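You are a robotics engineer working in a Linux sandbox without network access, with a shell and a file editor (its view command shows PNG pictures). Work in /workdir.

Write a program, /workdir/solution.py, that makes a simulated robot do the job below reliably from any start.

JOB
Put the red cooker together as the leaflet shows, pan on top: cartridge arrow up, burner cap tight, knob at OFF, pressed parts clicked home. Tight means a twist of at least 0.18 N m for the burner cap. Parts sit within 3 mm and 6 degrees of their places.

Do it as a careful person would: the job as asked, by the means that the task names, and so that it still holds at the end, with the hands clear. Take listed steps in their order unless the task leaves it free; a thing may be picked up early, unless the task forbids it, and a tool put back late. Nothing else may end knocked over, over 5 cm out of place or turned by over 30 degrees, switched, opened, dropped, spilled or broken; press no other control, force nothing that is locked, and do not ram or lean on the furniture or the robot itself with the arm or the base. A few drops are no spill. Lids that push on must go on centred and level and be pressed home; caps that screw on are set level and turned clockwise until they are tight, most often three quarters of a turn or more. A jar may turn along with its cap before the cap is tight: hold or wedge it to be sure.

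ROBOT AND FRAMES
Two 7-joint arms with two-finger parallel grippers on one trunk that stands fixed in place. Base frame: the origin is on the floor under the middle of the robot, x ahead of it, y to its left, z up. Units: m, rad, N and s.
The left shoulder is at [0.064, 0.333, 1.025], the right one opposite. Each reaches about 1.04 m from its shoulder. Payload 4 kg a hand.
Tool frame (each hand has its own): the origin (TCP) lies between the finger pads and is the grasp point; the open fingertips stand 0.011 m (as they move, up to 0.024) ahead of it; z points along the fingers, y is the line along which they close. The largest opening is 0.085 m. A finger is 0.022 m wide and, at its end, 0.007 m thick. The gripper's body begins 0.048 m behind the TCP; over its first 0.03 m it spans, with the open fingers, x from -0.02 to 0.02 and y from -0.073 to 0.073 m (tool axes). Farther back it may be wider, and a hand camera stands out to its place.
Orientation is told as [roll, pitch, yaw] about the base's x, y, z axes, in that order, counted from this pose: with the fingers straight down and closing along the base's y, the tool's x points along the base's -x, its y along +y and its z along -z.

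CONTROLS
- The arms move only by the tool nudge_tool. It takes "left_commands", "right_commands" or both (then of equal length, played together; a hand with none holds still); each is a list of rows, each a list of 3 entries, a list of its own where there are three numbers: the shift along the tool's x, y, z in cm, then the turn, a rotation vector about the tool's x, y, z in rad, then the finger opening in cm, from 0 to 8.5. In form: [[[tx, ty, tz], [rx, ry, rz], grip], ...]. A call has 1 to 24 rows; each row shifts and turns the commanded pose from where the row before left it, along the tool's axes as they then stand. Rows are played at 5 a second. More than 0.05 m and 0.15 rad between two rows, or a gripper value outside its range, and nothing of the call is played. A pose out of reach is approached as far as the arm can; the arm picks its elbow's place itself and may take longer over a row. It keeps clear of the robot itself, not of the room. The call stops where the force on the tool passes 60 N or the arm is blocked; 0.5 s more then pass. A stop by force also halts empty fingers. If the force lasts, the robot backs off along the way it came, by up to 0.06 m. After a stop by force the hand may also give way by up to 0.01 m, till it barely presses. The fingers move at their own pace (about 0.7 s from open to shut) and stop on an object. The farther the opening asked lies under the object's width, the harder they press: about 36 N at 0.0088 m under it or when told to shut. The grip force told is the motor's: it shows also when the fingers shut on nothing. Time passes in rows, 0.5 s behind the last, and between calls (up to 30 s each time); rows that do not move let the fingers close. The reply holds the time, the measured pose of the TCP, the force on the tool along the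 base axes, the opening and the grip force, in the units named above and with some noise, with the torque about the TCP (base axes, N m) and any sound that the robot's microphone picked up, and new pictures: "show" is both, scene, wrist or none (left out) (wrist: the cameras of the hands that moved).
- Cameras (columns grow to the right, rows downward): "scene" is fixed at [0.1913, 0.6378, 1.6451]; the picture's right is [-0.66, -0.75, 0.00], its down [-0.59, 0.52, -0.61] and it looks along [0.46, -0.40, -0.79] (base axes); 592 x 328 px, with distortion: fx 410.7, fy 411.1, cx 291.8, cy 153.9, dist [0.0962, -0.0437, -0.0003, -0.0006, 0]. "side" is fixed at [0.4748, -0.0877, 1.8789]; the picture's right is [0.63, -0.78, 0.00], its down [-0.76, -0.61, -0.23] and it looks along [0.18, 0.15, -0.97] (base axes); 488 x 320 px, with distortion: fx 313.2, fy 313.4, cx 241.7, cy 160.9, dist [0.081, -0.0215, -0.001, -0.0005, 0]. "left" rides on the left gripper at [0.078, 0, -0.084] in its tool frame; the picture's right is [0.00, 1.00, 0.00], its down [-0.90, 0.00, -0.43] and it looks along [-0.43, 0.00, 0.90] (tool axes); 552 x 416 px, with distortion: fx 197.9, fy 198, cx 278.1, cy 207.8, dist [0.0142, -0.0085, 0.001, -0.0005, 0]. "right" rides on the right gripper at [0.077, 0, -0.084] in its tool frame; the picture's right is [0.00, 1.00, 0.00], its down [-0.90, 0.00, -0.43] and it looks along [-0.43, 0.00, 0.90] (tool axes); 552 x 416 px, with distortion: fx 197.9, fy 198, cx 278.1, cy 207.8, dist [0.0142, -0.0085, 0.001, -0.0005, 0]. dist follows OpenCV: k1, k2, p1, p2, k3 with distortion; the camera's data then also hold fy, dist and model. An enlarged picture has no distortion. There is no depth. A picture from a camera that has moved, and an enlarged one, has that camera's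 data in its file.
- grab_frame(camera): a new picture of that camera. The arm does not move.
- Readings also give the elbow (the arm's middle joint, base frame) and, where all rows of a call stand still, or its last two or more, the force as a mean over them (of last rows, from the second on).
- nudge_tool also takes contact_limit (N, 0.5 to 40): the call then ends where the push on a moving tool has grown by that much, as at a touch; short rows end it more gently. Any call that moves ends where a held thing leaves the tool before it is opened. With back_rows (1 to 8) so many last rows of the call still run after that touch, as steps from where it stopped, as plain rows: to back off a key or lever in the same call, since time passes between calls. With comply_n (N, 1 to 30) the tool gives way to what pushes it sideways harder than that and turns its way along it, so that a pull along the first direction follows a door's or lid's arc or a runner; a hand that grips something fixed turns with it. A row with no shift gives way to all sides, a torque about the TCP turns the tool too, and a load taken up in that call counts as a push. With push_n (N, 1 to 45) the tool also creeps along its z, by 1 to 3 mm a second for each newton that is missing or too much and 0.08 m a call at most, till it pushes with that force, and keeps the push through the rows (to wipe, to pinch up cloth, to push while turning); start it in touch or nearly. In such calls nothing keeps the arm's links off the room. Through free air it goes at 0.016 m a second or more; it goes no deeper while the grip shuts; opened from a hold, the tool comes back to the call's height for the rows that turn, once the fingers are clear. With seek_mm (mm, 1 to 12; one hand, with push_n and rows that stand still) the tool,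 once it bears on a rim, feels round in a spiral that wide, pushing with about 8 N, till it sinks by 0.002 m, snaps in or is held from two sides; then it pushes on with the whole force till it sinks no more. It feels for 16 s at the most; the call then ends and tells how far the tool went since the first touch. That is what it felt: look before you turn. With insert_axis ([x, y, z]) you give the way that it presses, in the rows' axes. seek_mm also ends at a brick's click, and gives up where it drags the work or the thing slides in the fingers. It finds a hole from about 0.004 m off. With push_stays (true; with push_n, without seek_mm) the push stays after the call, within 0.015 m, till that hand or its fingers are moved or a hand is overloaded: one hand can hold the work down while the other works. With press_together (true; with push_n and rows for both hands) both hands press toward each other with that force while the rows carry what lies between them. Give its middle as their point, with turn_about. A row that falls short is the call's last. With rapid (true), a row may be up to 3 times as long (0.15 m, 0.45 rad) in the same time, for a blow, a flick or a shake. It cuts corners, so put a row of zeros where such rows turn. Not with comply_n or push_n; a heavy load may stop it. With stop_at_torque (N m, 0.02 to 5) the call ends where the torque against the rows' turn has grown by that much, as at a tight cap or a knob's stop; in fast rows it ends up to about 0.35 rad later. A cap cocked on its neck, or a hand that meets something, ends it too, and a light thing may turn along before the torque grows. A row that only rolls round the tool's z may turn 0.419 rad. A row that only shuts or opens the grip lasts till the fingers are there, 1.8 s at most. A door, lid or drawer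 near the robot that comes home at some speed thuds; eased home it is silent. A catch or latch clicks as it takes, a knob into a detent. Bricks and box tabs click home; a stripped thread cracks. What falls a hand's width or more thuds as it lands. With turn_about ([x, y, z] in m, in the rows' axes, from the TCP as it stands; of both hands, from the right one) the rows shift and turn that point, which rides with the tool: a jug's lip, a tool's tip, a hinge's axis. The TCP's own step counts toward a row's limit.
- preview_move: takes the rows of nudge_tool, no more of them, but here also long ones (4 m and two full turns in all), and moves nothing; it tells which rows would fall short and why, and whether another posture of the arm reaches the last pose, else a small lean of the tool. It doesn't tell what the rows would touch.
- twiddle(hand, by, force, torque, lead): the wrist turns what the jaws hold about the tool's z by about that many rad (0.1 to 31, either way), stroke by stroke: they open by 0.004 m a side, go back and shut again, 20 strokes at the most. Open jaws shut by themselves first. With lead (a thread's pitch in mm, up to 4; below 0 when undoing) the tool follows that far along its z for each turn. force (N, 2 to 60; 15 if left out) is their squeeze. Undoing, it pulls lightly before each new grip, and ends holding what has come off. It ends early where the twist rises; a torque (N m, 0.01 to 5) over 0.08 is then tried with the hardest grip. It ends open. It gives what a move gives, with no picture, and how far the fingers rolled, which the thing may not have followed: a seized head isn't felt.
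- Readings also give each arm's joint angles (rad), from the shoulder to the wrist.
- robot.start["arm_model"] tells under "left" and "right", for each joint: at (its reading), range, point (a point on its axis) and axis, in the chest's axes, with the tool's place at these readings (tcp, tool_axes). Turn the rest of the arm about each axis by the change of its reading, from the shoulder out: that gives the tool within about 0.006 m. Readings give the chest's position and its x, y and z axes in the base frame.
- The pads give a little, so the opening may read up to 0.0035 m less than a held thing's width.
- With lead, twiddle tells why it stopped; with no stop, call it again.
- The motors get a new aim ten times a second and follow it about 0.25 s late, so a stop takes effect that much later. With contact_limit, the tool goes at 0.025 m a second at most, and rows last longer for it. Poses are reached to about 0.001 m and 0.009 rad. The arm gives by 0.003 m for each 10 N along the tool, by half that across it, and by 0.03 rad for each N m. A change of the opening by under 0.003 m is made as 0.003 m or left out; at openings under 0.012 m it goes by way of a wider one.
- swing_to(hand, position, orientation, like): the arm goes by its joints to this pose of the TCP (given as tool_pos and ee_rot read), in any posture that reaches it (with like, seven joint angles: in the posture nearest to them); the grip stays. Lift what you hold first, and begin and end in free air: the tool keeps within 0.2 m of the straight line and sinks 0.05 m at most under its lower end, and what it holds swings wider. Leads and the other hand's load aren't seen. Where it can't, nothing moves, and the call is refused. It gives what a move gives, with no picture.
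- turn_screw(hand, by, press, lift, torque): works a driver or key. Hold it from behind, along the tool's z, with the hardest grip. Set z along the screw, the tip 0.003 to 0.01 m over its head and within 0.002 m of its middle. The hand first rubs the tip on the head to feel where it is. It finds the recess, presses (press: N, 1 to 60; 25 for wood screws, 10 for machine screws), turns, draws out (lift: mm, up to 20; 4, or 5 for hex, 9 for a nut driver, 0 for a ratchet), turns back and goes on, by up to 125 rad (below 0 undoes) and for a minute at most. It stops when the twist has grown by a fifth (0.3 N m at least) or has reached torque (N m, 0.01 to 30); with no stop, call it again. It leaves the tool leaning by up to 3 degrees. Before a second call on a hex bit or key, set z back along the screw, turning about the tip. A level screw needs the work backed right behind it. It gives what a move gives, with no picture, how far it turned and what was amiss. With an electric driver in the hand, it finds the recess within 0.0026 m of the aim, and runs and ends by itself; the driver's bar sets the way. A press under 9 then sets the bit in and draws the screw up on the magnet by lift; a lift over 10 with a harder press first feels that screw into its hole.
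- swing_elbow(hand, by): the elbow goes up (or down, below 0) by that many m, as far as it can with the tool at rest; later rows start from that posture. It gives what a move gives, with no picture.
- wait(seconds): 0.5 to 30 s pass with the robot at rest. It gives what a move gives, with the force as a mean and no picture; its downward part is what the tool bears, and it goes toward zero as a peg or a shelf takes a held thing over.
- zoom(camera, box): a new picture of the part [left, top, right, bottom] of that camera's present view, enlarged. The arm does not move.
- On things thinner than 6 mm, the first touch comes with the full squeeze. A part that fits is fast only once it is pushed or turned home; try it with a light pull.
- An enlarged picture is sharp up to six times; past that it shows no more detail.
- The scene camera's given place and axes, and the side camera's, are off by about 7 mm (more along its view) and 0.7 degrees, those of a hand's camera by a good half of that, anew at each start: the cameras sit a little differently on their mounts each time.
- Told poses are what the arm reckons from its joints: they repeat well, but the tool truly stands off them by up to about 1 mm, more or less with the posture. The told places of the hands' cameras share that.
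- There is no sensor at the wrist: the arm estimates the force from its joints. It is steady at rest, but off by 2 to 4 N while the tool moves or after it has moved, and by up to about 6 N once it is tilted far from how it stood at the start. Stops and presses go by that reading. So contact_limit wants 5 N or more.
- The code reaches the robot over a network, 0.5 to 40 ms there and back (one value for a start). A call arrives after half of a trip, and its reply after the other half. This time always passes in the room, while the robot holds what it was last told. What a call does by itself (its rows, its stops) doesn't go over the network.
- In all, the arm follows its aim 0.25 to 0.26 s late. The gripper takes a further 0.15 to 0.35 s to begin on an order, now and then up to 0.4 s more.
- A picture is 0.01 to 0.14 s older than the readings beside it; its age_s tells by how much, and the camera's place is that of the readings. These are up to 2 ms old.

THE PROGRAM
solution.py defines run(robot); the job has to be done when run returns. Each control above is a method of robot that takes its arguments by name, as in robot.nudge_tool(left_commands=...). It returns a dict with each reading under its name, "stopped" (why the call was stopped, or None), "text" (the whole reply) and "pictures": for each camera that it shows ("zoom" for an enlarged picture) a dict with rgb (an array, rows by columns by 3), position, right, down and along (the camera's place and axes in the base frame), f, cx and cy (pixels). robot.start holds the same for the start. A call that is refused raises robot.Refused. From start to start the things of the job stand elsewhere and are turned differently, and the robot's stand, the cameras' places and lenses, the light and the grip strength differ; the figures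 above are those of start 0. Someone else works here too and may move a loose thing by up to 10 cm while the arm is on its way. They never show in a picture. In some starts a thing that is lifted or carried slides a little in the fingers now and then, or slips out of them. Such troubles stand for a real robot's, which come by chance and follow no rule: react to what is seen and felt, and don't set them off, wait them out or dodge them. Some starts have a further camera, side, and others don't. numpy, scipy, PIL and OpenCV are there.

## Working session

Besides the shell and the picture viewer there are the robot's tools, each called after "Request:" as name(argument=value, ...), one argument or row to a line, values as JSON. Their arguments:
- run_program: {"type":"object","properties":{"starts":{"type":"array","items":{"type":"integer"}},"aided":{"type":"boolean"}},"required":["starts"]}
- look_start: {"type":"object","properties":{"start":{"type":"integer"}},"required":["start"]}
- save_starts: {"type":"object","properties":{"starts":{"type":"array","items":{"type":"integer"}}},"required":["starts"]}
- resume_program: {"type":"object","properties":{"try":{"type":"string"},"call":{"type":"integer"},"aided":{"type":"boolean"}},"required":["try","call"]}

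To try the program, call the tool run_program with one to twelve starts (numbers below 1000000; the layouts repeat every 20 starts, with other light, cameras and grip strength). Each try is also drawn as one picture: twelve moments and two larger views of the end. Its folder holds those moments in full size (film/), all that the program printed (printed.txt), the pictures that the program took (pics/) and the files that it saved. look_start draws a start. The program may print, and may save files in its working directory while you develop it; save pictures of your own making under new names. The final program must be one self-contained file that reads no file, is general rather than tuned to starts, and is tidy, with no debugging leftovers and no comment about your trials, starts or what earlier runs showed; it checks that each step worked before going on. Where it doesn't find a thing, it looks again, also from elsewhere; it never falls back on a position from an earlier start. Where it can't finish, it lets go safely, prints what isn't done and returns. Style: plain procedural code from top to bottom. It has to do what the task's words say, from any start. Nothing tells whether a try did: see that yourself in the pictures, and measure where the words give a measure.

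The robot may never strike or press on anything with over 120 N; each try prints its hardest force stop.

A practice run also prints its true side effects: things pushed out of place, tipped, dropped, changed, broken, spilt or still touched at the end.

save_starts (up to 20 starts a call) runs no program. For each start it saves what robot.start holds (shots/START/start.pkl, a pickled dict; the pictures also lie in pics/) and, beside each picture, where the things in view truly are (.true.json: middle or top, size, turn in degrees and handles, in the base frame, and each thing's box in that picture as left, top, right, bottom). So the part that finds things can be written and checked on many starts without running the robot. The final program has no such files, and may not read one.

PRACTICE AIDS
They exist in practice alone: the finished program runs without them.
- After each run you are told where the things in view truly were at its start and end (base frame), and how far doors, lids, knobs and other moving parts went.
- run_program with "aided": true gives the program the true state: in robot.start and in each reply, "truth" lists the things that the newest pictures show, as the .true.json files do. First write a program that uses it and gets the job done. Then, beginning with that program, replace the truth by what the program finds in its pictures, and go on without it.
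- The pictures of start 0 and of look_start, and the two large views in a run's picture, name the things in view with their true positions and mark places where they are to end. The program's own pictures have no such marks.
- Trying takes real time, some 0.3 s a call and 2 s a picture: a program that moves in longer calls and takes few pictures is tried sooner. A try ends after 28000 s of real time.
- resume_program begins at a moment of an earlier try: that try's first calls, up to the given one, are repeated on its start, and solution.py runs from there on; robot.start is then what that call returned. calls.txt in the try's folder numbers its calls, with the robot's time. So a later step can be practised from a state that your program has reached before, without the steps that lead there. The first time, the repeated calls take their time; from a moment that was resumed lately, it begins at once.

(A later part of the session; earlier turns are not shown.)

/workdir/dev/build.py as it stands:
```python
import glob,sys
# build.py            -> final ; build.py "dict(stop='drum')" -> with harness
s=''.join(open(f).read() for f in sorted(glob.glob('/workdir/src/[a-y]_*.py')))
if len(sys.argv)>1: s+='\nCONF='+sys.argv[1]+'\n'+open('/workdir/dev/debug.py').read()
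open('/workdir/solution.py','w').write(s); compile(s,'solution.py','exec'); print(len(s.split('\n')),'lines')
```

```bash
cd /workdir; cat src/j_plan.py
```

```text
# ---------------------------------------------------------------- grips and seats

def grips(width, tips, tilts, turns=(0,), seats=True, cost=0, base=STILL):
    """Ways to hold a part: the middle of the finger tips at `tips` (mm), the tool tilted about the closing line."""
    found = []
    for tilt, side, yaw in itertools.product(tilts, (0, np.pi), turns):
        axes = turn(EY * tilt * DEG) @ FINGERS_DOWN @ turn(EZ * side)
        pose = spin(yaw * DEG) @ base @ frame(np.array(tips) * MM - axes[:, 2] * finger_tip(width * MM), axes)
        found.append({"pose": pose, "width": width * MM, "seats": seats, "cost": cost + (tilt / 30) ** 2 * (abs(tilt) <= 30)})
    return found


def side_grips(width, lowest, past, tilts, **more):
    """Grips on a round part that may be lying: the pads end `lowest` over its foot and `past` beyond its axis."""
    return [grip for tilt in tilts for grip in
            grips(width, (10 * abs(np.cos(tilt * DEG)) - past, 0, lowest + 10 * np.sin(tilt * DEG)), [tilt], **more)]


def end_grips(length, pasts, **more):
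    """Grips on both ends of a lying part."""
    base = frame(EZ * length * MM / 2, np.array([EY, EZ, EX]).T)
    return [grip for past in pasts for grip in grips(length, (0, 0, -past), [0], base=base, seats=False, cost=8 / past, **more)]


def flat_grips(width, base):
    """Grips on two edges of a prong that lies flat. Only the slanting ones can stand it up."""
    return [grip for side, (tilt, out, down), (spare, cost) in itertools.product(
                (-1, 1), ((35, 6.4, 8), (45, 4.9, 7.8), (55, 3.8, 7), (90, -1.2, 0)), ((0, 2), (0.9, 4)))
            for grip in grips(width, (side * (out + spare), 0, -down), [side * tilt], base=base, seats=tilt < 90, cost=cost)]


AROUND = np.arange(0, 360, 15)
PRONG_EDGES = frame((-0.45 * MM, 0, 42.2 * MM), turn(EY * 4.9 * DEG)) @ spin(-np.pi / 2)
PRONG_NECK = frame((7.2 * MM, 0, 20.5 * MM), turn(EY * 2.4 * DEG)) @ spin(-np.pi / 2)
PAN_WALL = frame((0, 57.4 * MM, 42 * MM), turn(EX * -2.8 * DEG))
GRIPS = {"pin": grips(12, (0, 0, 19), (0, 15)) + side_grips(12, 13, 5, (35, 45, 55), cost=1) + end_grips(40, (5, 2.5))
         + [grip for lowest, cost in ((9, 0), (-8, 2), (20, 2)) for grip in side_grips(12, lowest, 5, (70, 90, 110), seats=False, cost=cost)],
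         "drum": grips(52, (0, 0, 8), (0, 10, 20)) + side_grips(52, 2, 13, (45, 60, 90, 135), seats=False),
         "cap": grips(55.6, (0, 0, 4), [0]) + side_grips(55.6, 2, 10, (10, 20, 45), seats=False),
         "plate": grips(11, (74, 0, 4), [0], [45]) + grips(11, (74, 0, 6), (-12, 12), [45], cost=2),
         "prong": grips(4, (10, 0, 25), range(-30, 31, 10)) + grips(65.3, (0, 0, -5.5), range(-18, 19, 6), base=PRONG_EDGES, cost=1)
         + flat_grips(65.3, PRONG_EDGES) + flat_grips(46.6, PRONG_NECK),
         "cartridge": grips(65, (-10, 0, 56), [90], AROUND) + grips(65, (-8, 0, 56), (60, 75, 105, 120), AROUND[::2], cost=0.5),
         "hood": grips(15.4, (0, 0, 49), [0]) + grips(15.4, (0, 0, 52), (-25, -12, 12, 25)),
         "lever": grips(18, (0, 0, 7), (0, 12, 24)) + side_grips(18, 2, 8, (35, 45, 55, 70, 90, 110), seats=False)
         + side_grips(18, 2, 8, [135], seats=False, cost=2) + end_grips(24, (8, 4)),
         "knob": grips(10, (0, 0, 15.5), [0]) + grips(10, (0, 0, 18), (-24, -12, 12, 24)) + end_grips(28, [10], turns=AROUND[::2])
         + side_grips(32, 1.5, 10, (10, 30), seats=False, turns=AROUND) + side_grips(32, 1.5, 14, (45, 60, 90, 135), seats=False, turns=AROUND),
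         "pan": [grip for tilt in (-30, -15, 0, 15, 30)
                 for grip in grips(5, (-14 * np.tan(tilt * DEG), 0, 0), [tilt], AROUND[4:-3] - 90, base=PAN_WALL)]}
ROUND, PRESSED = ("pin", "drum", "cap", "lever"), ("pin", "lever", "knob")
# Turns about its own axis that leave a part as it was.
SAME = {**dict.fromkeys(ROUND, AROUND), "plate": (0, 90, 180, 270)}
# How far the tool may be twisted off a grip for the pick (degrees); the part falls into line.
SKEWS = {"pin": (0, -10, 10, -20, 20, -30, 30), "lever": (0, -10, 10, -20, 20)}
REGRIP_COST = 6


def seat(x, y, z, yaw=0):
    return frame((x * MM, y * MM, z * MM)) @ spin(yaw * DEG)


# Each part's place on the case, how far over it (mm) the part comes free, and how far over it the part has found its way in.
SEATS = {"pin": (seat(*SOCKET, 40.3), 9, 5), "drum": (seat(*BURNER, 45.5), 38, 6), "cap": (seat(*BURNER, 72.2), 11, 7),
         "plate": (seat(*BURNER, 50), 36, 6),
         **{name: (seat(*BURNER, 53, yaw) @ seat(67, 0, 0), 9, 6) for name, yaw in zip(PRONGS, (-45, -135, 45, 135))},
         "cartridge": (seat(85, BAY_AXIS, 48.6) @ frame(axes=turn(EY * -np.pi / 2)), 45, 5),
         "hood": (seat(17.5, BAY_AXIS + 0.3, 40.1), 42, 3.5), "lever": (seat(*LOCK_PEG, 62.5), 13, 8),
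         "knob": (seat(*KNOB_PEG, 62.5, 180), 13, 8), "pan": (seat(*BURNER, 98, 110), 6, 6)}


def seat_of(thing):
    """Where a part is to go; the prongs follow the plate's play in the case."""
    on_plate = thing in PRONGS and "plate" in S["seated"]
    return S["where"]["case"] @ (S["seated"]["plate"] @ inverse(SEATS["plate"][0]) if on_plate else STILL) @ SEATS[thing][0]


def alike(thing, pose):
    """The poses in which a part looks the same; a round part that leans is counted from its level diameter."""
    if kind_of(thing) in ROUND and abs(pose[2, 2]) < 0.995:
        pose = pose @ spin(bearing(pose[2, :2]))
    return np.array([pose @ spin(yaw * DEG) for yaw in SAME.get(kind_of(thing), (0,))])


# ---------------------------------------------------------------- planning a pick and place

def backed(pose, distance):
    """The tool pose drawn back, as nearly upward as the pads' faces allow."""
    return shifted(pose, distance * unit(EZ - pose[2, 1] * pose[:3, 1]))


def pose_costs(hand, poses, width, rise):
    """How awkward each tool pose is; endless where it is out of reach or in the ground."""
    margin = np.minimum(reach_margin(hand, poses), reach_margin(hand, poses + frame(EZ * rise) - STILL) + 0.1)
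    costs = np.where(margin > 0, 1.5 * (1 - margin) ** 2 + 2 * (1 + poses[:, 2, 2]) + (poses[:, 2, 1] / 0.25) ** 2, np.inf)
    able = poses[np.isfinite(costs)]
    points = hand_shape(width)["corners"] @ able[:, :3, :3].transpose(0, 2, 1) + able[:, None, :3, 3]
    costs[np.isfinite(costs)] += np.where((points[..., 2] > ground(points) + 0.3 * MM).all(1), 0, np.inf)
    return costs


def pick_poses(thing, poses, grip):
    """Tool poses that take the part at any of its poses, the grips they end in, and how much they are skewed."""
    skews = np.array(SKEWS.get(thing, [0]) if abs(grip["pose"][2, 1]) < 0.9 else [0]) * DEG
    picks = (poses @ grip["pose"])[:, None] @ np.array([spin(skew) for skew in skews])
    return picks.reshape(-1, 4, 4), np.tile(abs(skews), len(poses))


def clearest(poses, costs, extra, width, things, limit):
    """The cheapest of the poses once crowding is counted in: cost, index and the opening to come and go with."""
    best = (limit, None, None)
    for k in np.argsort(costs)[:24]:
        if costs[k] >= best[0]:
            break
        shut = gap(hand_shape(width), poses[k], things, 7 * MM, 0.3 * MM)
        for spare in (8 * MM, 5.5 * MM, 3.5 * MM) if shut > 1.5 * MM else ():
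            wide, room = min(width + 2 * (spare + extra[k]), 0.085), min(shut, spare - MM)
            for distance in (0, 0.01, 0.025, 0.045):
                room = min(room, gap(hand_shape(wide), backed(poses[k], distance), things, 7 * MM, 0.3 * MM)) if room > 1.5 * MM else 0
            if room > 1.5 * MM:
                best = min(best, (costs[k] + 14 * MM / room - 2, k, wide), key=lambda item: item[0])
            if room >= spare - MM - 1e-9:
                break
    return best


def plan_move(thing, goals, later, choices, things, limit):
    """The easiest way to take a part to one of the goals by one of the (hand, grip) choices; `later` is what each goal leaves to do."""
    starts, options, best = alike(thing, S["where"][thing]), [], {"cost": limit}
    for hand, grip in choices:
        picks, skews = pick_poses(thing, starts, grip)
        pick_costs = pose_costs(hand, picks, grip["width"], 0.02) + 4 * skews + 0.3 * (hand != S["hand"])
        if np.isfinite(pick_costs.min()):
            place_costs = pose_costs(hand, goals @ grip["pose"], grip["width"], 0.04) + grip["cost"] + later
            options.append((pick_costs.min() + place_costs.min(), hand, grip, picks, skews, pick_costs, place_costs))
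    for bound, hand, grip, picks, skews, pick_costs, place_costs in sorted(options, key=lambda option: option[0])[:60]:
        if bound >= best["cost"]:
            break
        extra = 12 * MM * np.tan(skews) + grip["width"] / 2 * (1 / np.cos(skews) - 1)
        pick_cost, i, wide = clearest(picks, pick_costs, extra, grip["width"], things, best["cost"] - place_costs.min())
        if i is not None:
            cost, j, release = clearest(goals @ grip["pose"], place_costs + pick_cost, np.zeros(len(goals)), grip["width"], things, best["cost"])
            if j is not None:
                best = {"cost": cost, "hand": hand, "grip": grip, "pick": picks[i], "wide": wide, "goal": goals[j], "release": release,
                        "start": starts[i * len(starts) // len(picks)]}
    return best


def free_spots(thing, things):
    """Some open places on the board, well apart."""
    board, radius = S["where"]["board"], min(shape_of(thing)["radius"], 0.055)
    spots = grid(np.arange(-0.14, 0.1, 0.015), np.arange(-0.44, 0.45, 0.015), [0])
    inland = np.min(np.array([0.165, 0.46]) - abs(spots[:, :2]), axis=1)
    spots = carry(board, spots)
    room = cKDTree(things.data[::5, :2]).query(spots[:, :2])[0] - radius
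    merit = np.minimum(room, 0.05) + 0.5 * np.minimum(inland, 0.06) - 0.1 * np.linalg.norm(spots - middle_of(thing), axis=1)
    chosen = []
    for k in np.argsort(-merit):
        if room[k] > 0.012 and inland[k] > radius + 0.01 and all(np.linalg.norm(spots[k] - other) > 0.045 for other in chosen):
            chosen.append(spots[k])
    return chosen[:16]


def rests_for(thing, things):
    """Poses in which a part may be put down to be taken anew."""
    kind, shape = kind_of(thing), shape_of(thing)
    turns = {"prong": yaws(12) + ON_EITHER_FACE[::3], "cartridge": lying(12), "pin": yaws(12) + lying(12), "lever": yaws(12) + lying(12),
             "drum": yaws(12) + lying(12), "knob": yaws(12) + lying(8, 2)}.get(kind, yaws(12))
    rests = [shifted(resting(shape, axes), spot) for spot in free_spots(thing, things) for axes in turns]
    points = cloud(shape)[::len(cloud(shape)) // 600 + 1]
    return np.array([pose for pose in rests if things.query(carry(pose, points), distance_upper_bound=0.01)[0].min() > 0.01])


def work_left(thing, rests, goals, later, choices, things, limit):
    """For each rest, about what it costs to take the part on from there to one of the goals."""
    left = np.full(len(rests), np.inf)
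    for hand, grip in choices:
        costs = pose_costs(hand, goals @ grip["pose"], grip["width"], 0.04) + grip["cost"] + later + REGRIP_COST
        cost = clearest(goals @ grip["pose"], costs, np.zeros(len(goals)), grip["width"], things, limit)[0]
        if cost < limit:
            costs = cost + pose_costs(hand, rests @ grip["pose"], grip["width"], 0.02)
            better = np.flatnonzero(costs < np.minimum(left, limit))
            points = carry(grip["pose"], cloud(hand_shape(grip["width"]))[::50])
            points = points @ rests[better, :3, :3].transpose(0, 2, 1) + rests[better, None, :3, 3]
            roomy = better[(things.query(points, distance_upper_bound=0.02)[0] > 0.02).all(1)]
            left[roomy] = costs[roomy]
    if kind_of(thing) in ROUND:
        group = np.unique(np.round(rests[:, :3, 2:].reshape(-1, 6), 3) + 0, axis=0, return_inverse=True)[1].ravel()
        left = np.array([left[group == k].min() for k in group])
    return left


def plan(thing):
    """The next move for a part: to its seat, or to a rest where it can be taken better. None if there is no way."""
    things, every = obstacles(thing), list(itertools.product(HANDS, GRIPS[kind_of(thing)]))
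    goals, choices = alike(thing, seat_of(thing)), [(hand, grip) for hand, grip in every if grip["seats"]]
    best, later = {**plan_move(thing, goals, 0, choices, things, 60), "seats": True}, 0
    rests = rests_for(thing, things) if best["cost"] > REGRIP_COST + 2 else ()
    for moves in (1, 2):
        if len(rests) == 0 or len(goals) == 0 or best["cost"] < REGRIP_COST * moves + 2:
            break
        later = work_left(thing, rests, goals, later, choices, things, best["cost"] - 1)
        goals, later, choices = rests[np.isfinite(later)], later[np.isfinite(later)], every
        found = plan_move(thing, goals, later, choices, things, best["cost"]) if len(goals) else best
        best = {**found, "seats": False} if found["cost"] < best["cost"] else best
    return best if "hand" in best else None


def lies_under_something(thing):
    """Whether a small part, lifted straight up, would catch on another."""
    shape, middle = shape_of(thing), middle_of(thing)
    points = middle + 0.93 * (carry(S["where"][thing], cloud(shape)) - middle) + 0.01 * EZ
    return thing in PRESSED and any(hidden(points, middle + 10 * EZ, *other).any() for other in others_than(thing))


def plan_rake(thing):
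    """A way to draw a small part out of a tight place between the open fingers. Only loose parts may be nudged."""
    shape, middle = shape_of(thing), middle_of(thing)
    points = carry(S["where"][thing], shape["corners"])
    if thing in PRONGS and S["where"][thing][2, 2] > 0.9:
        return None
    things, fixed = obstacles(thing), obstacles(thing, *set(SEATS) - set(PRONGS))
    footprints, ways = cKDTree(fixed.data[:, :2]), []
    for hand, yaw, tilt, aside in itertools.product(HANDS, AROUND * DEG, np.arange(-2, 3) * 13 * DEG, np.arange(-2, 3) * 3.5 * MM):
        level = S["where"]["board"][:3, :3] @ turn(EZ * yaw)
        axes, wide = level @ turn(EY * tilt) @ FINGERS_DOWN, 2 * abs((points - middle) @ level[:, 1]).max() + 7 * MM
        tips = np.r_[middle[:2], points[:, 2].min() + MM + 8.5 * MM * abs(np.sin(tilt))] + aside * level[:, 0]
        first = frame(tips - finger_tip(0.012) * axes[:, 2], axes)
        if wide > 0.085 or reach_margin(hand, first) < 0.1 or gap(hand_shape(wide), first, things, 2 * MM, 0.3 * MM) < 1.5 * MM:
            continue
        start = min(gap(hand_shape(wide), backed(first, distance), things, 6 * MM, 0.3 * MM) for distance in (0, 0.01, 0.025, 0.045))
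        for sign in (-1, 1):
            room, cost = start, abs(aside) / (7 * MM) + pose_costs(hand, first[None], wide, 0.02)[0]
            for distance in sign * np.arange(1, 11) * 0.01:
                last, end = shifted(first, distance * level[:, 1]), middle + distance * level[:, 1]
                room = min(room, gap(hand_shape(wide), last, fixed, 6 * MM, 0.3 * MM))
                if room < 1.5 * MM or reach_margin(hand, last) < 0 or ground(end) != ground(middle):
                    break
                cost += 0.2 + (gap(hand_shape(wide), last, things, 2 * MM, 0) < 2 * MM)
                if abs(distance) > 0.025 and footprints.query(end[:2])[0] > shape["radius"] + 8 * MM:
                    ways.append({"cost": cost + 14 * MM / room, "hand": hand, "wide": wide, "first": first, "last": last})
                    break
    return min(ways, key=lambda way: way["cost"], default=None)
```

```bash
cd /workdir; cat src/l_handle.py src/y_run.py
```

```text
# ---------------------------------------------------------------- taking and putting

def pose_in_hand(thing):
    return tool_pose(S["hand"]) @ S["held"][thing]


def tool_for(thing, goal, rise=0):
    return shifted(goal @ inverse(S["held"][thing]), EZ * rise)


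def check_hold(thing):
    """See how the part lies between the fingers, for it may have slid. False if it is gone."""
    hand, shape, pose = S["hand"], shape_of(thing), pose_in_hand(thing)
    if opening(hand) < S["width"] - 5 * MM:
        return False
    view, tool = look(hand, ball(carry(pose, shape["middle"]), shape["radius"] + 8 * MM)), tool_pose(hand)
    view["opening"], view["fixed along"], axes = max(view["opening"] - 1.5 * MM, 0), tool[:3, 1], tool[:3, :3]
    tips = carry(tool, EZ * (finger_tip(S["width"]) - 6 * MM))
    poses = [nudged(pose, np.r_[0, 0, 0, 0, angle * DEG, 0], tips, axes) for angle in range(-24, 25, 6)]
    shifts = grid(np.arange(-12, 13, 2), [0], np.arange(-6, 15, 2)) * MM @ axes.T
    scores = scan(view, shape, poses, shifts, 1.5 * MM) - 4 * np.linalg.norm(shifts, axis=1)
    seeds = [pose] + [shifted(poses[k], shifts[scores[k].argmax()]) for k in np.argsort(-scores.max(1))[:3]]
    pivot = carry(inverse(pose), tips)
    stayed = fit(shape, pose, [view], (0.7, 0.3, 0.7, 0.5, 1, 1), (), (3, 2, 1.5, 1.5), axes, pose, pivot)
    slid = [fit(shape, seed, [view], (2, 0.5, 2, 1.5, 5, 3), (), (4, 2.5, 1.5, 1.5), axes, pose, pivot) for seed in seeds]
    slid = [(found, merit - 0.06 - 12 * np.linalg.norm(carry(found, pivot) - tips) - 0.2 * np.linalg.norm(turn_vector(found @ inverse(pose))))
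            for found, merit in slid]
    pose, score = max([stayed, *slid], key=lambda found: found[1])
    if score > 0.3:
        S["held"][thing] = inverse(tool) @ pose
    return score > 0.3 or opening(hand) > max(S["width"] - 2 * MM, 2 * MM)


def lower(hand, depth, newtons, step=2 * MM):
    """Go straight down until the push has grown that much. True at a touch."""
    return not move(hand, shifted(tool_pose(hand), -depth * EZ), step, contact_limit=newtons)


def let_go(thing, width):
    hand = S["hand"]
    S["where"][thing] = pose_in_hand(thing)
    S["held"].clear()
    set_grip(hand, width)
    move(hand, within_reach(hand, backed(tool_pose(hand), 0.045)), 0.015)


def note_loss(thing):
    """The part has left the fingers: it is to be looked for under the place where that was noticed."""
    pose = pose_in_hand(thing)
    S["held"].clear()
    points = carry(pose, shape_of(thing)["corners"])
    S["where"][thing] = shifted(pose, EZ * (support(points, thing) - points[:, 2]).max())
    set_grip(S["hand"], 0.06)


def take_hold(thing, way, views):
    """Close the fingers on a part as planned. False if it is no longer there."""
    hand, shape, width = way["hand"], shape_of(thing), way["grip"]["width"]
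    if not travel(hand, within_reach(hand, backed(way["pick"], 0.045))):
        return False
    set_grip(hand, way["wide"])
    view = look(hand, ball(middle_of(thing), shape["radius"] + 8 * MM))
    pose, _ = fit(shape, S["where"][thing], views + [view], (2, 2, 2, 3, 3, 3), others_than(thing), (3, 1.5, 1.5))
    if likeness(shape, [pose], [view], others_than(thing)) < 0.25:
        return False
    tips = carry(way["pick"], EZ * finger_tip(width))
    pick = shifted(way["pick"], carry(pose @ inverse(S["where"][thing]), tips) - tips)
    settle(hand, backed(pick, 0.012))
    move(hand, pick, 0.004, contact_limit=8)
    set_grip(hand, max(width - 12 * MM, 0))
    short = (inverse(tool_pose(hand)) @ pick)[:3, 3] * [1, 0, 1]
    S["held"][thing], S["width"] = frame(short) @ inverse(way["grip"]["pose"]), width
    S["taken from"] = pose_in_hand(thing)
    del S["where"][thing]
    if abs(opening(hand) - width) > 4.5 * MM:
        let_go(thing, way["wide"])
    return thing in S["held"]


def lift(thing, way):
    """Raise the part a little. False if it is fast or does not come along."""
    hand = way["hand"]
    free = move(hand, within_reach(hand, shifted(tool_pose(hand), 0.03 * EZ)), 0.005, contact_limit=14)
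    S["fast"][thing] = S["fast"].get(thing) and not free
    if not check_hold(thing):
        note_loss(thing)
    elif not free:
        put_back(thing, way)
    return thing in S["held"]


def squared(thing, goal):
    """The goal, turned about its axis to suit the hold if the part is round."""
    if kind_of(thing) not in ROUND:
        return goal
    pose = pose_in_hand(thing)
    return frame(goal[:3, 3], swing(pose[:3, 2], goal[:3, 2]) @ pose[:3, :3])


def carry_over(thing, goal, rise):
    """Bring the held part over a goal. False if the arm did not get there or the part is lost."""
    hand = S["hand"]
    arrived = travel(hand, within_reach(hand, tool_for(thing, goal, rise)))
    if not check_hold(thing):
        note_loss(thing)
    return arrived and thing in S["held"]


def set_into(thing, goal, rise):
    """Lower the held part into a place made for it, feeling for the way in if need be. True once it is in."""
    hand, depth = S["hand"], SEATS[thing][2] * MM
    settle(hand, tool_for(thing, goal, rise + 4 * MM))
    lower(hand, rise + 0.012, 6, 3 * MM)
    note("touch", thing, (pose_in_hand(thing) - goal)[2, 3])
    if (pose_in_hand(thing) - goal)[2, 3] > depth:
        play(hand, [STILL] * 4, push_n=10, seek_mm=4, insert_axis=(-EZ @ tool_pose(hand)[:3, :3]).tolist())
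        lower(hand, 0.05, 6)
        note("sought", thing, (pose_in_hand(thing) - goal)[2, 3], (pose_in_hand(thing) - goal)[:2, 3] * 1e3)
    return (pose_in_hand(thing) - goal)[2, 3] < depth


def put_down(thing, goal, release):
    """Set the held part down on something level, or a prong into the rack."""
    hand, arrived = S["hand"], carry_over(thing, goal, 0.03)
    if arrived and thing in PRONGS:
        set_into(thing, goal, 0.011)
    elif thing in S["held"]:
        if arrived:
            settle(hand, tool_for(thing, squared(thing, goal), 6 * MM))
        lower(hand, 0.25, 5)
    if thing in S["held"]:
        let_go(thing, release)


def put_back(thing, way):
    if np.linalg.norm(pose_in_hand(thing)[:2, 3] - S["taken from"][:2, 3]) > 5 * MM:
        return put_down(thing, S["taken from"], way["wide"])
    lower(S["hand"], 0.06, 5)
    let_go(thing, way["wide"])


def rake_out(thing):
    """Draw a part into the open, and look again at what the hand came near. False if there is no way to."""
    way = plan_rake(thing)
    if way is None:
        return False
    hand = way["hand"]
    if travel(hand, within_reach(hand, backed(way["first"], 0.045))):
        set_grip(hand, way["wide"])
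        settle(hand, backed(way["first"], 0.012))
        if move(hand, way["first"], 0.004, contact_limit=8) and move(hand, way["last"], 0.004, contact_limit=10):
            set_grip(hand, 0.008)
        set_grip(hand, way["wide"])
        S["where"][thing] = shifted(S["where"][thing], (tool_pose(hand) - way["first"])[:3, 3] * [1, 1, 0])
        fingers = cKDTree(carry(tool_pose(hand), cloud(hand_shape(way["wide"]))))
        move(hand, within_reach(hand, backed(tool_pose(hand), 0.06)), 0.015)
        set_grip(hand, 0.085)
        for name in set(SEATS) & set(S["where"]) - {thing}:
            if gap(shape_of(name), S["where"][name], fingers, 4 * MM, -1) < 4 * MM:
                locate(name)
    return True


# ---------------------------------------------------------------- seating

STROKE, THREAD_PITCH, CAP_TORQUE = 90 * DEG, 1.2, 0.3


def peeping_pose(thing, over):
    """A tool pose near `over` from which the camera sees most of the case past a large load."""
    hand, things, points = S["hand"], obstacles(), carry(S["where"]["case"], MODELS["case"]["points"])
    points = points[np.linalg.norm(points - carry(seat_of(thing), shape_of(thing)["middle"]), axis=1) < 0.14]

    def seen(tool):
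        camera = tool @ S["mount"][hand]
        blocks = [(shape_of(thing), tool @ S["held"][thing]), (hand_shape(opening(hand)), tool), *others_than()]
        covered = np.any([hidden(points, camera[:3, 3] + 0.01 * camera[:3, 2], *block) for block in blocks], axis=0)
        return (~covered & (unit(points - camera[:3, 3]) @ camera[:3, 2] > 0.75)).sum()

    poses = [shifted(over, 0.09 * heading(k * np.pi / 4) + 0.03 * EZ) for k in range(8)]
    poses = [pose for pose in poses if reach_margin(hand, pose) > 0 and hand_gap(hand, pose, things, 0.012) >= 0.012]
    return max(poses + [over], key=seen)


def bring_over_seat(thing, offset, rise):
    """Carry the part over its seat and see where the case is from there. False if either fails."""
    hand, goal, views = S["hand"], S["where"]["case"] @ offset, []
    middle = carry(goal, shape_of(thing)["middle"] * [1, 1, 0])
    large = shape_of(thing)["radius"] > 0.06
    if large and travel(hand, peeping_pose(thing, tool_for(thing, goal, rise))):
        views.append(look(hand, ball(middle, 0.14)))
    if not carry_over(thing, goal, rise):
        return False
    return refit_case(views + [look(hand, ball(middle, radius)) for radius in ([0.18] if large else [0.13, 0.05])], S["where"]["case"])


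def press_home(hand):
    """Press ever harder until the part clicks."""
    clicks = S["clicks"]
    for newtons in (20, 32, 40):
        lower(hand, 0.045, newtons, 3 * MM)
        if S["clicks"] > clicks:
            break


def screw_on(hand):
    """Turn the cap in strokes that keep the fingers off the spark pin. True once it is tight."""
    axes = tool_pose(hand)[:3, :3]
    for _ in range(30):
        reply = call("twiddle", hand=hand, by=STROKE, force=15, torque=CAP_TORQUE, lead=THREAD_PITCH)
        S["grip"][hand] = opening(hand)
        if "stopped" in reply["text"]:
            return "torque asked" in reply["text"]
        move(hand, frame(np.r_[seat_of("cap")[:2, 3], tool_pose(hand)[2, 3]], axes))
    return False


def fasten(thing, way, clicks):
    """Press or screw home a part that stands on its seat, and let it go."""
    if thing in PRESSED and S["clicks"] == clicks:
        press_home(way["hand"])
    S["fast"][thing] = screw_on(way["hand"]) if thing == "cap" else S["clicks"] > clicks or S["fast"].get(thing)
    note("fastened", thing, S["fast"][thing], pose_in_hand(thing)[2, 3] - seat_of(thing)[2, 3])
    let_go(thing, way["release"])


def right_in_place(thing, way):
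    """Set right a part that stands in its seat: a prong draws the plate along, the knob is turned. Then fasten it."""
    hand, clicks, tool = way["hand"], S["clicks"], tool_for(thing, squared(thing, way["goal"]))
    level = frame(np.r_[tool[:2, 3], tool_pose(hand)[2, 3]], tool[:3, :3])
    if thing == "knob":
        move(hand, level, stop_at_torque=0.5)
    elif thing in PRONGS:
        move(hand, level, MM, contact_limit=8)
    fasten(thing, way, clicks)


def put_on_seat(thing, way):
    """Bring the held part into its seat and fasten it, or else put it back and see whether the case has been moved."""
    hand, rise, clicks = way["hand"], SEATS[thing][1] * MM, S["clicks"]
    offset = inverse(S["where"]["case"]) @ way["goal"]
    if thing == "cap":
        offset = SEATS[thing][0] @ spin(STROKE / 2 - bearing(way["grip"]["pose"][:3, 0]))
    for _ in range(2):
        if not bring_over_seat(thing, offset, rise + 0.015):
            break
        if set_into(thing, squared(thing, S["where"]["case"] @ offset), rise) or S["clicks"] > clicks:
            return fasten(thing, way, clicks)
        if not lift(thing, way):
            break
    if thing in S["held"]:
        put_back(thing, way)
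        find_case()


# ---------------------------------------------------------------- the job

LOOSE = ("plate", "cartridge", "hood", "pan")
ATTEMPTS = 10


def is_home(thing):
    """Whether the pictures show a part in its place. One that has clicked or is tight cannot be far from it."""
    sideways, up, turned_by = misfit(thing)
    if thing in (*PRESSED, "cap"):
        return bool(S["fast"].get(thing)) and sideways < 4 * MM and abs(up) < 4.5 * MM and turned_by < 5 * DEG
    return sideways < 2.3 * MM and abs(up) < 2.5 * MM and turned_by < 4.5 * DEG


def stands_in_seat(thing):
    """Whether a part can be set right without being lifted."""
    sideways, up, _ = misfit(thing)
    upright = angle_between(S["where"][thing][:3, 2], EZ) < 5 * DEG
    return thing in (*PRESSED, "cap", *PRONGS) and upright and sideways < 5 * MM and abs(up) < SEATS[thing][2] * MM


def add_to_cooker(thing):
    pose = min(alike(thing, S["where"].pop(thing)), key=lambda pose: np.linalg.norm(pose - seat_of(thing)))
    S["seated"][thing] = inverse(S["where"]["case"]) @ (pose if thing in LOOSE else seat_of(thing))
    join_up()


def assemble(thing):
    """Work on one part until the pictures show it in its place. False if that does not come about."""
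    tried_in_place = False
    for _ in range(ATTEMPTS):
        set_grip(S["hand"], 0.085)
        views = locate(thing)
        if not views:
            return False
        if is_home(thing):
            add_to_cooker(thing)
            return True
        way = None if misfit(thing)[0] > 0.01 and lies_under_something(thing) else plan(thing)
        if way is None:
            if not rake_out(thing):
                return False
            continue
        tried_in_place = way["seats"] and stands_in_seat(thing) and not tried_in_place
        if not take_hold(thing, way, views):
            continue
        if tried_in_place:
            right_in_place(thing, way)
        elif lift(thing, way):
            if way["seats"]:
                put_on_seat(thing, way)
            else:
                put_down(thing, way["goal"], way["release"])
    return False


def run(robot):
    begin(robot)
    try:
        if take_stock():
            for thing in SEATS:
                if not assemble(thing):
                    break
    except robot.Refused as refusal:
        print("A call was refused:", refusal)
    for thing in list(S["held"]):
        lower(S["hand"], 0.25, 5)
        let_go(thing, opening(S["hand"]) + 0.012)
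    travel(S["hand"], parking_pose(S["hand"]))
    missing = [thing for thing in SEATS if thing not in S["seated"]]
    print("Not done: " + ", ".join(missing) if missing else "The cooker is put together.")
```

```bash
cd /workdir; python3 dev/build.py "dict(go_on=True)"; cp -r src /tmp/src_026; df -h /workdir | tail -1; du -sh runs; free -m
```

```text
1929 lines
/dev/vda        252G  3.7G   78G   5% /
2.3G	runs
               total        used        free      shared  buff/cache   available
Mem:            3984         371        3590          13         260        3612
Swap:              0           0           0
```

Request:
run_program(
  starts=[240,241,242,244,245,248,249,250],
)

```text
start 240: the program ran to its end; ended at 1059 s after 572 calls; force stops 0; side effects: none; picture: runs/026_start240/film.png
truly, at the start (base frame, m): red cooker case middle [0.69, 0.113, 0.794], turned -91.0 degrees; burner drum middle [0.609, 0.588, 0.762], turned -18.0 degrees; square drip plate middle [0.792, 0.514, 0.759], turned 5.0 degrees; pan prong middle [0.823, 0.322, 0.777], turned -91.0 degrees; pan prong middle [0.778, 0.323, 0.777], turned -91.0 degrees; pan prong middle [0.733, 0.323, 0.777], turned -91.0 degrees; pan prong middle [0.688, 0.324, 0.777], turned -91.0 degrees; short orange cartridge middle [0.601, -0.143, 0.786], turned 179.0 degrees; cartridge hood middle [0.779, -0.125, 0.783], turned -97.0 degrees; little custard pan middle [0.716, -0.272, 0.801], turned 179.0 degrees; spark pin middle [0.533, 0.073, 0.758], turned -138.0 degrees; burner cap middle [0.585, 0.455, 0.76], turned -91.0 degrees; pointer knob middle [0.569, 0.38, 0.766], turned -41.0 degrees; lever grip middle [0.493, 0.235, 0.749], turned -134.0 degrees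; cooker board middle [0.69, 0.118, 0.763], turned -91.0 degrees
truly, at the end (base frame, m): red cooker case middle [0.69, 0.113, 0.794], turned -91.0 degrees; burner drum middle [0.691, 0.169, 0.811], turned -139.0 degrees; square drip plate middle [0.691, 0.168, 0.809], turned -1.0 degrees; pan prong middle [0.644, 0.216, 0.83], turned 134.0 degrees; pan prong middle [0.739, 0.214, 0.83], turned 44.0 degrees; pan prong middle [0.642, 0.121, 0.83], turned -136.0 degrees; pan prong middle [0.737, 0.119, 0.83], turned -46.0 degrees; short orange cartridge middle [0.706, 0.018, 0.8], turned 89.0 degrees; cartridge hood middle [0.706, 0.018, 0.823], turned -91.0 degrees; little custard pan middle [0.672, 0.218, 0.899], turned 109.0 degrees; spark pin middle [0.654, 0.169, 0.812], turned -166.0 degrees; burner cap middle [0.691, 0.168, 0.832], turned -96.0 degrees; pointer knob middle [0.611, -0.003, 0.828], turned -91.0 degrees; lever grip middle [0.61, 0.049, 0.826], turned 64.0 degrees
The cooker is put together.
[]

start 241: the program ran to its end; ended at 1068 s after 575 calls; force stops 0; side effects: none; picture: runs/026_start241/film.png
truly, at the start (base frame, m): red cooker case middle [0.685, 0.075, 0.794], turned -90.0 degrees; burner drum middle [0.566, 0.539, 0.765], turned 87.0 degrees; square drip plate middle [0.749, 0.5, 0.759], turned -17.0 degrees; pan prong middle [0.815, 0.286, 0.777], turned -90.0 degrees; pan prong middle [0.77, 0.286, 0.777], turned -90.0 degrees; pan prong middle [0.725, 0.286, 0.777], turned -90.0 degrees; pan prong middle [0.68, 0.286, 0.777], turned -90.0 degrees; short orange cartridge middle [0.599, -0.183, 0.786], turned 180.0 degrees; cartridge hood middle [0.76, -0.165, 0.783], turned 90.0 degrees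; little custard pan middle [0.734, -0.424, 0.78], turned -161.0 degrees; spark pin middle [0.503, 0.008, 0.749], turned -169.0 degrees; burner cap middle [0.575, 0.415, 0.76], turned -90.0 degrees; pointer knob middle [0.492, 0.346, 0.756], turned 83.0 degrees; lever grip middle [0.585, 0.267, 0.761], turned -33.0 degrees; cooker board middle [0.685, 0.08, 0.763], turned -90.0 degrees
truly, at the end (base frame, m): red cooker case middle [0.685, 0.075, 0.794], turned -90.0 degrees; burner drum middle [0.685, 0.129, 0.811], turned -25.0 degrees; square drip plate middle [0.683, 0.131, 0.809], turned 0.0 degrees; pan prong middle [0.636, 0.177, 0.83], turned 135.0 degrees; pan prong middle [0.73, 0.178, 0.83], turned 46.0 degrees; pan prong middle [0.636, 0.083, 0.83], turned -135.0 degrees; pan prong middle [0.731, 0.083, 0.83], turned -45.0 degrees; short orange cartridge middle [0.703, -0.02, 0.8], turned 90.0 degrees; cartridge hood middle [0.703, -0.019, 0.823], turned -90.0 degrees; little custard pan middle [0.667, 0.18, 0.899], turned 110.0 degrees; spark pin middle [0.648, 0.13, 0.812], turned 179.0 degrees; burner cap middle [0.685, 0.13, 0.832], turned 62.0 degrees; pointer knob middle [0.608, -0.042, 0.828], turned -90.0 degrees; lever grip middle [0.606, 0.01, 0.826], turned 55.0 degrees
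The cooker is put together.
[]

start 242: the program ran to its end; ended at 1006 s after 562 calls; force stops 0; side effects: none; picture: runs/026_start242/film.png
truly, at the start (base frame, m): red cooker case middle [0.695, 0.084, 0.794], turned -90.0 degrees; burner drum middle [0.614, 0.536, 0.765], turned -172.0 degrees; square drip plate middle [0.758, 0.449, 0.759], turned -90.0 degrees; pan prong middle [0.827, 0.294, 0.777], turned -90.0 degrees; pan prong middle [0.782, 0.294, 0.777], turned -90.0 degrees; pan prong middle [0.737, 0.295, 0.777], turned -90.0 degrees; pan prong middle [0.692, 0.295, 0.777], turned -90.0 degrees; short orange cartridge middle [0.608, -0.173, 0.786], turned 180.0 degrees; cartridge hood middle [0.768, -0.157, 0.783], turned 90.0 degrees; little custard pan middle [0.726, -0.406, 0.781], turned -5.0 degrees; spark pin middle [0.516, 0.235, 0.75], turned -113.0 degrees; burner cap middle [0.53, 0.452, 0.759], turned 41.0 degrees; pointer knob middle [0.535, 0.333, 0.766], turned -79.0 degrees; lever grip middle [0.522, 0.184, 0.752], turned 89.0 degrees; cooker board middle [0.695, 0.089, 0.763], turned -90.0 degrees
truly, at the end (base frame, m): red cooker case middle [0.695, 0.084, 0.794], turned -90.0 degrees; burner drum middle [0.695, 0.139, 0.811], turned 172.0 degrees; square drip plate middle [0.696, 0.139, 0.809], turned -90.0 degrees; pan prong middle [0.649, 0.187, 0.83], turned 135.0 degrees; pan prong middle [0.743, 0.186, 0.83], turned 45.0 degrees; pan prong middle [0.648, 0.092, 0.83], turned -135.0 degrees; pan prong middle [0.743, 0.091, 0.83], turned -46.0 degrees; short orange cartridge middle [0.713, -0.011, 0.8], turned 90.0 degrees; cartridge hood middle [0.711, -0.01, 0.823], turned -91.0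 degrees; little custard pan middle [0.677, 0.189, 0.899], turned 108.0 degrees; spark pin middle [0.658, 0.139, 0.812], turned -100.0 degrees; burner cap middle [0.695, 0.139, 0.832], turned 137.0 degrees; pointer knob middle [0.617, -0.032, 0.828], turned -91.0 degrees; lever grip middle [0.615, 0.02, 0.826], turned -69.0 degrees
The cooker is put together.
[]

start 244: the program ran to its end; ended at 1048 s after 580 calls; force stops 0; side effects: none; picture: runs/026_start244/film.png
truly, at the start (base frame, m): red cooker case middle [0.682, 0.11, 0.794], turned -92.0 degrees; burner drum middle [0.552, 0.527, 0.765], turned -146.0 degrees; square drip plate middle [0.751, 0.491, 0.759], turned -17.0 degrees; pan prong middle [0.819, 0.317, 0.777], turned -92.0 degrees; pan prong middle [0.774, 0.318, 0.777], turned -92.0 degrees; pan prong middle [0.729, 0.32, 0.777], turned -92.0 degrees; pan prong middle [0.684, 0.321, 0.777], turned -92.0 degrees; short orange cartridge middle [0.588, -0.145, 0.786], turned 178.0 degrees; cartridge hood middle [0.749, -0.132, 0.783], turned 88.0 degrees; little custard pan middle [0.823, -0.326, 0.801], turned -17.0 degrees; spark pin middle [0.65, 0.334, 0.758], turned 164.0 degrees; burner cap middle [0.55, 0.436, 0.76], turned -106.0 degrees; pointer knob middle [0.505, 0.304, 0.759], turned -110.0 degrees; lever grip middle [0.58, 0.336, 0.761], turned 173.0 degrees; cooker board middle [0.682, 0.115, 0.763], turned -92.0 degrees
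truly, at the end (base frame, m): red cooker case middle [0.681, 0.11, 0.794], turned -92.0 degrees; burner drum middle [0.683, 0.165, 0.811], turned 103.0 degrees; square drip plate middle [0.683, 0.165, 0.809], turned -2.0 degrees; pan prong middle [0.638, 0.215, 0.83], turned 133.0 degrees; pan prong middle [0.733, 0.21, 0.83], turned 42.0 degrees; pan prong middle [0.633, 0.12, 0.83], turned -138.0 degrees; pan prong middle [0.728, 0.116, 0.83], turned -48.0 degrees; short orange cartridge middle [0.696, 0.015, 0.8], turned 88.0 degrees; cartridge hood middle [0.696, 0.016, 0.823], turned -92.0 degrees; little custard pan middle [0.666, 0.218, 0.899], turned 108.0 degrees; spark pin middle [0.646, 0.166, 0.812], turned -126.0 degrees; burner cap middle [0.683, 0.165, 0.832], turned -132.0 degrees; pointer knob middle [0.6, -0.004, 0.828], turned -92.0 degrees; lever grip middle [0.6, 0.048, 0.826], turned 54.0 degrees
The cooker is put together.
[]

start 245: the program ran to its end; ended at 1381 s after 758 calls; force stops 0; side effects: none; picture: runs/026_start245/film.png
truly, at the start (base frame, m): red cooker case middle [0.685, 0.073, 0.794], turned -90.0 degrees; burner drum middle [0.596, 0.484, 0.765], turned -37.0 degrees; square drip plate middle [0.747, 0.438, 0.759], turned -90.0 degrees; pan prong middle [0.816, 0.283, 0.777], turned -90.0 degrees; pan prong middle [0.771, 0.284, 0.777], turned -90.0 degrees; pan prong middle [0.726, 0.284, 0.777], turned -90.0 degrees; pan prong middle [0.681, 0.284, 0.777], turned -90.0 degrees; short orange cartridge middle [0.598, -0.184, 0.786], turned 180.0 degrees; cartridge hood middle [0.758, -0.167, 0.783], turned 90.0 degrees; little custard pan middle [0.653, -0.343, 0.801], turned 178.0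 degrees; spark pin middle [0.613, 0.251, 0.758], turned -129.0 degrees; burner cap middle [0.598, 0.402, 0.76], turned -93.0 degrees; pointer knob middle [0.648, 0.297, 0.766], turned -176.0 degrees; lever grip middle [0.591, 0.326, 0.761], turned -151.0 degrees
truly, at the end (base frame, m): red cooker case middle [0.71, 0.084, 0.794], turned -70.0 degrees; burner drum middle [0.691, 0.135, 0.811], turned -67.0 degrees; square drip plate middle [0.692, 0.135, 0.809], turned -160.0 degrees; pan prong middle [0.632, 0.163, 0.83], turned 155.0 degrees; pan prong middle [0.718, 0.196, 0.83], turned 65.0 degrees; pan prong middle [0.664, 0.075, 0.83], turned -116.0 degrees; pan prong middle [0.753, 0.107, 0.83], turned -25.0 degrees; short orange cartridge middle [0.761, 0.001, 0.8], turned 110.0 degrees; cartridge hood middle [0.759, 0.0, 0.823], turned -70.0 degrees; little custard pan middle [0.657, 0.176, 0.899], turned 131.0 degrees; spark pin middle [0.657, 0.123, 0.813], turned -158.0 degrees; burner cap middle [0.691, 0.136, 0.832], turned -13.0 degrees; pointer knob middle [0.678, -0.052, 0.828], turned -70.0 degrees; lever grip middle [0.658, -0.004, 0.826], turned 35.0 degrees
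The cooker is put together.
[]

start 248: the program ran to its end; ended at 1286 s after 768 calls; force stops 0; side effects: none; picture: runs/026_start248/film.png
truly, at the start (base frame, m): red cooker case middle [0.685, 0.125, 0.794], turned -90.0 degrees; burner drum middle [0.622, 0.568, 0.765], turned 28.0 degrees; square drip plate middle [0.777, 0.51, 0.759], turned 92.0 degrees; pan prong middle [0.815, 0.336, 0.777], turned -90.0 degrees; pan prong middle [0.77, 0.336, 0.777], turned -90.0 degrees; pan prong middle [0.725, 0.336, 0.777], turned -90.0 degrees; pan prong middle [0.68, 0.336, 0.777], turned -90.0 degrees; short orange cartridge middle [0.599, -0.133, 0.786], turned 180.0 degrees; cartridge hood middle [0.76, -0.115, 0.783], turned 90.0 degrees; little custard pan middle [0.743, -0.299, 0.801], turned -171.0 degrees; spark pin middle [0.542, 0.309, 0.758], turned -87.0 degrees; burner cap middle [0.637, 0.411, 0.76], turned 179.0 degrees; pointer knob middle [0.594, 0.328, 0.766], turned -106.0 degrees; lever grip middle [0.48, 0.136, 0.748], turned -78.0 degrees; cooker board middle [0.685, 0.13, 0.763], turned -90.0 degrees
truly, at the end (base frame, m): red cooker case middle [0.685, 0.125, 0.794], turned -90.0 degrees; burner drum middle [0.686, 0.181, 0.811], turned 3.0 degrees; square drip plate middle [0.686, 0.18, 0.809], turned 0.0 degrees; pan prong middle [0.638, 0.227, 0.83], turned 135.0 degrees; pan prong middle [0.733, 0.227, 0.83], turned 46.0 degrees; pan prong middle [0.639, 0.132, 0.83], turned -134.0 degrees; pan prong middle [0.734, 0.132, 0.83], turned -44.0 degrees; short orange cartridge middle [0.704, 0.03, 0.8], turned 90.0 degrees; cartridge hood middle [0.567, -0.277, 0.784], turned -74.0 degrees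; little custard pan middle [0.667, 0.23, 0.899], turned 110.0 degrees; spark pin middle [0.649, 0.18, 0.812], turned -78.0 degrees; burner cap middle [0.685, 0.18, 0.832], turned -160.0 degrees; pointer knob middle [0.608, 0.008, 0.828], turned -90.0 degrees; lever grip middle [0.59, -0.22, 0.764], turned -22.0 degrees
Not done: hood, lever
['hood FAILED', 'lever FAILED']

start 249: the program ran to its end; ended at 1124 s after 615 calls; force stops 0; side effects: none; picture: runs/026_start249/film.png
truly, at the start (base frame, m): red cooker case middle [0.677, 0.125, 0.794], turned -89.0 degrees; burner drum middle [0.554, 0.6, 0.761], turned 3.0 degrees; square drip plate middle [0.733, 0.491, 0.759], turned -89.0 degrees; pan prong middle [0.804, 0.338, 0.777], turned -89.0 degrees; pan prong middle [0.759, 0.337, 0.777], turned -89.0 degrees; pan prong middle [0.714, 0.336, 0.777], turned -89.0 degrees; pan prong middle [0.669, 0.336, 0.777], turned -89.0 degrees; short orange cartridge middle [0.595, -0.134, 0.786], turned -179.0 degrees; cartridge hood middle [0.755, -0.114, 0.783], turned 91.0 degrees; little custard pan middle [0.766, -0.315, 0.801], turned -158.0 degrees; spark pin middle [0.69, 0.337, 0.758], turned 151.0 degrees; burner cap middle [0.511, 0.458, 0.76], turned -105.0 degrees; pointer knob middle [0.581, 0.392, 0.766], turned 47.0 degrees; lever grip middle [0.558, 0.338, 0.761], turned 71.0 degrees; cooker board middle [0.677, 0.13, 0.763], turned -89.0 degrees
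truly, at the end (base frame, m): red cooker case middle [0.678, 0.124, 0.794], turned -90.0 degrees; burner drum middle [0.677, 0.179, 0.811], turned -57.0 degrees; square drip plate middle [0.677, 0.178, 0.809], turned -179.0 degrees; pan prong middle [0.629, 0.225, 0.83], turned 136.0 degrees; pan prong middle [0.724, 0.226, 0.83], turned 45.0 degrees; pan prong middle [0.63, 0.13, 0.83], turned -134.0 degrees; pan prong middle [0.725, 0.132, 0.83], turned -45.0 degrees; short orange cartridge middle [0.698, 0.03, 0.8], turned 90.0 degrees; cartridge hood middle [0.696, 0.029, 0.823], turned -89.0 degrees; little custard pan middle [0.659, 0.23, 0.899], turned 111.0 degrees; spark pin middle [0.641, 0.179, 0.812], turned -78.0 degrees; burner cap middle [0.677, 0.179, 0.832], turned -95.0 degrees; pointer knob middle [0.602, 0.007, 0.828], turned -90.0 degrees; lever grip middle [0.599, 0.059, 0.826], turned 4.0 degrees
The cooker is put together.
[]

start 250: the program ran to its end; ended at 1083 s after 591 calls; force stops 0; side effects: none; picture: runs/026_start250/film.png
truly, at the start (base frame, m): red cooker case middle [0.682, 0.115, 0.794], turned -91.0 degrees; burner drum middle [0.54, 0.531, 0.765], turned -176.0 degrees; square drip plate middle [0.772, 0.493, 0.759], turned 159.0 degrees; pan prong middle [0.815, 0.324, 0.777], turned -91.0 degrees; pan prong middle [0.77, 0.325, 0.777], turned -91.0 degrees; pan prong middle [0.725, 0.326, 0.777], turned -91.0 degrees; pan prong middle [0.68, 0.326, 0.777], turned -91.0 degrees; short orange cartridge middle [0.593, -0.141, 0.786], turned 179.0 degrees; cartridge hood middle [0.754, -0.126, 0.783], turned 89.0 degrees; little custard pan middle [0.698, -0.302, 0.801], turned 178.0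 degrees; spark pin middle [0.576, 0.321, 0.758], turned 162.0 degrees; burner cap middle [0.559, 0.455, 0.76], turned 164.0 degrees; pointer knob middle [0.621, 0.368, 0.766], turned 179.0 degrees; lever grip middle [0.528, 0.292, 0.761], turned -108.0 degrees; cooker board middle [0.682, 0.12, 0.763], turned -91.0 degrees
truly, at the end (base frame, m): red cooker case middle [0.682, 0.115, 0.794], turned -91.0 degrees; burner drum middle [0.683, 0.17, 0.811], turned 122.0 degrees; square drip plate middle [0.683, 0.169, 0.809], turned 89.0 degrees; pan prong middle [0.637, 0.217, 0.83], turned 134.0 degrees; pan prong middle [0.731, 0.215, 0.83], turned 44.0 degrees; pan prong middle [0.636, 0.122, 0.83], turned -136.0 degrees; pan prong middle [0.731, 0.121, 0.83], turned -46.0 degrees; short orange cartridge middle [0.698, 0.02, 0.8], turned 89.0 degrees; cartridge hood middle [0.698, 0.019, 0.823], turned -91.0 degrees; little custard pan middle [0.664, 0.22, 0.899], turned 109.0 degrees; spark pin middle [0.647, 0.171, 0.812], turned -124.0 degrees; burner cap middle [0.683, 0.17, 0.832], turned -160.0 degrees; pointer knob middle [0.604, -0.001, 0.828], turned -91.0 degrees; lever grip middle [0.602, 0.051, 0.826], turned 168.0 degrees
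The cooker is put together.
[]
```

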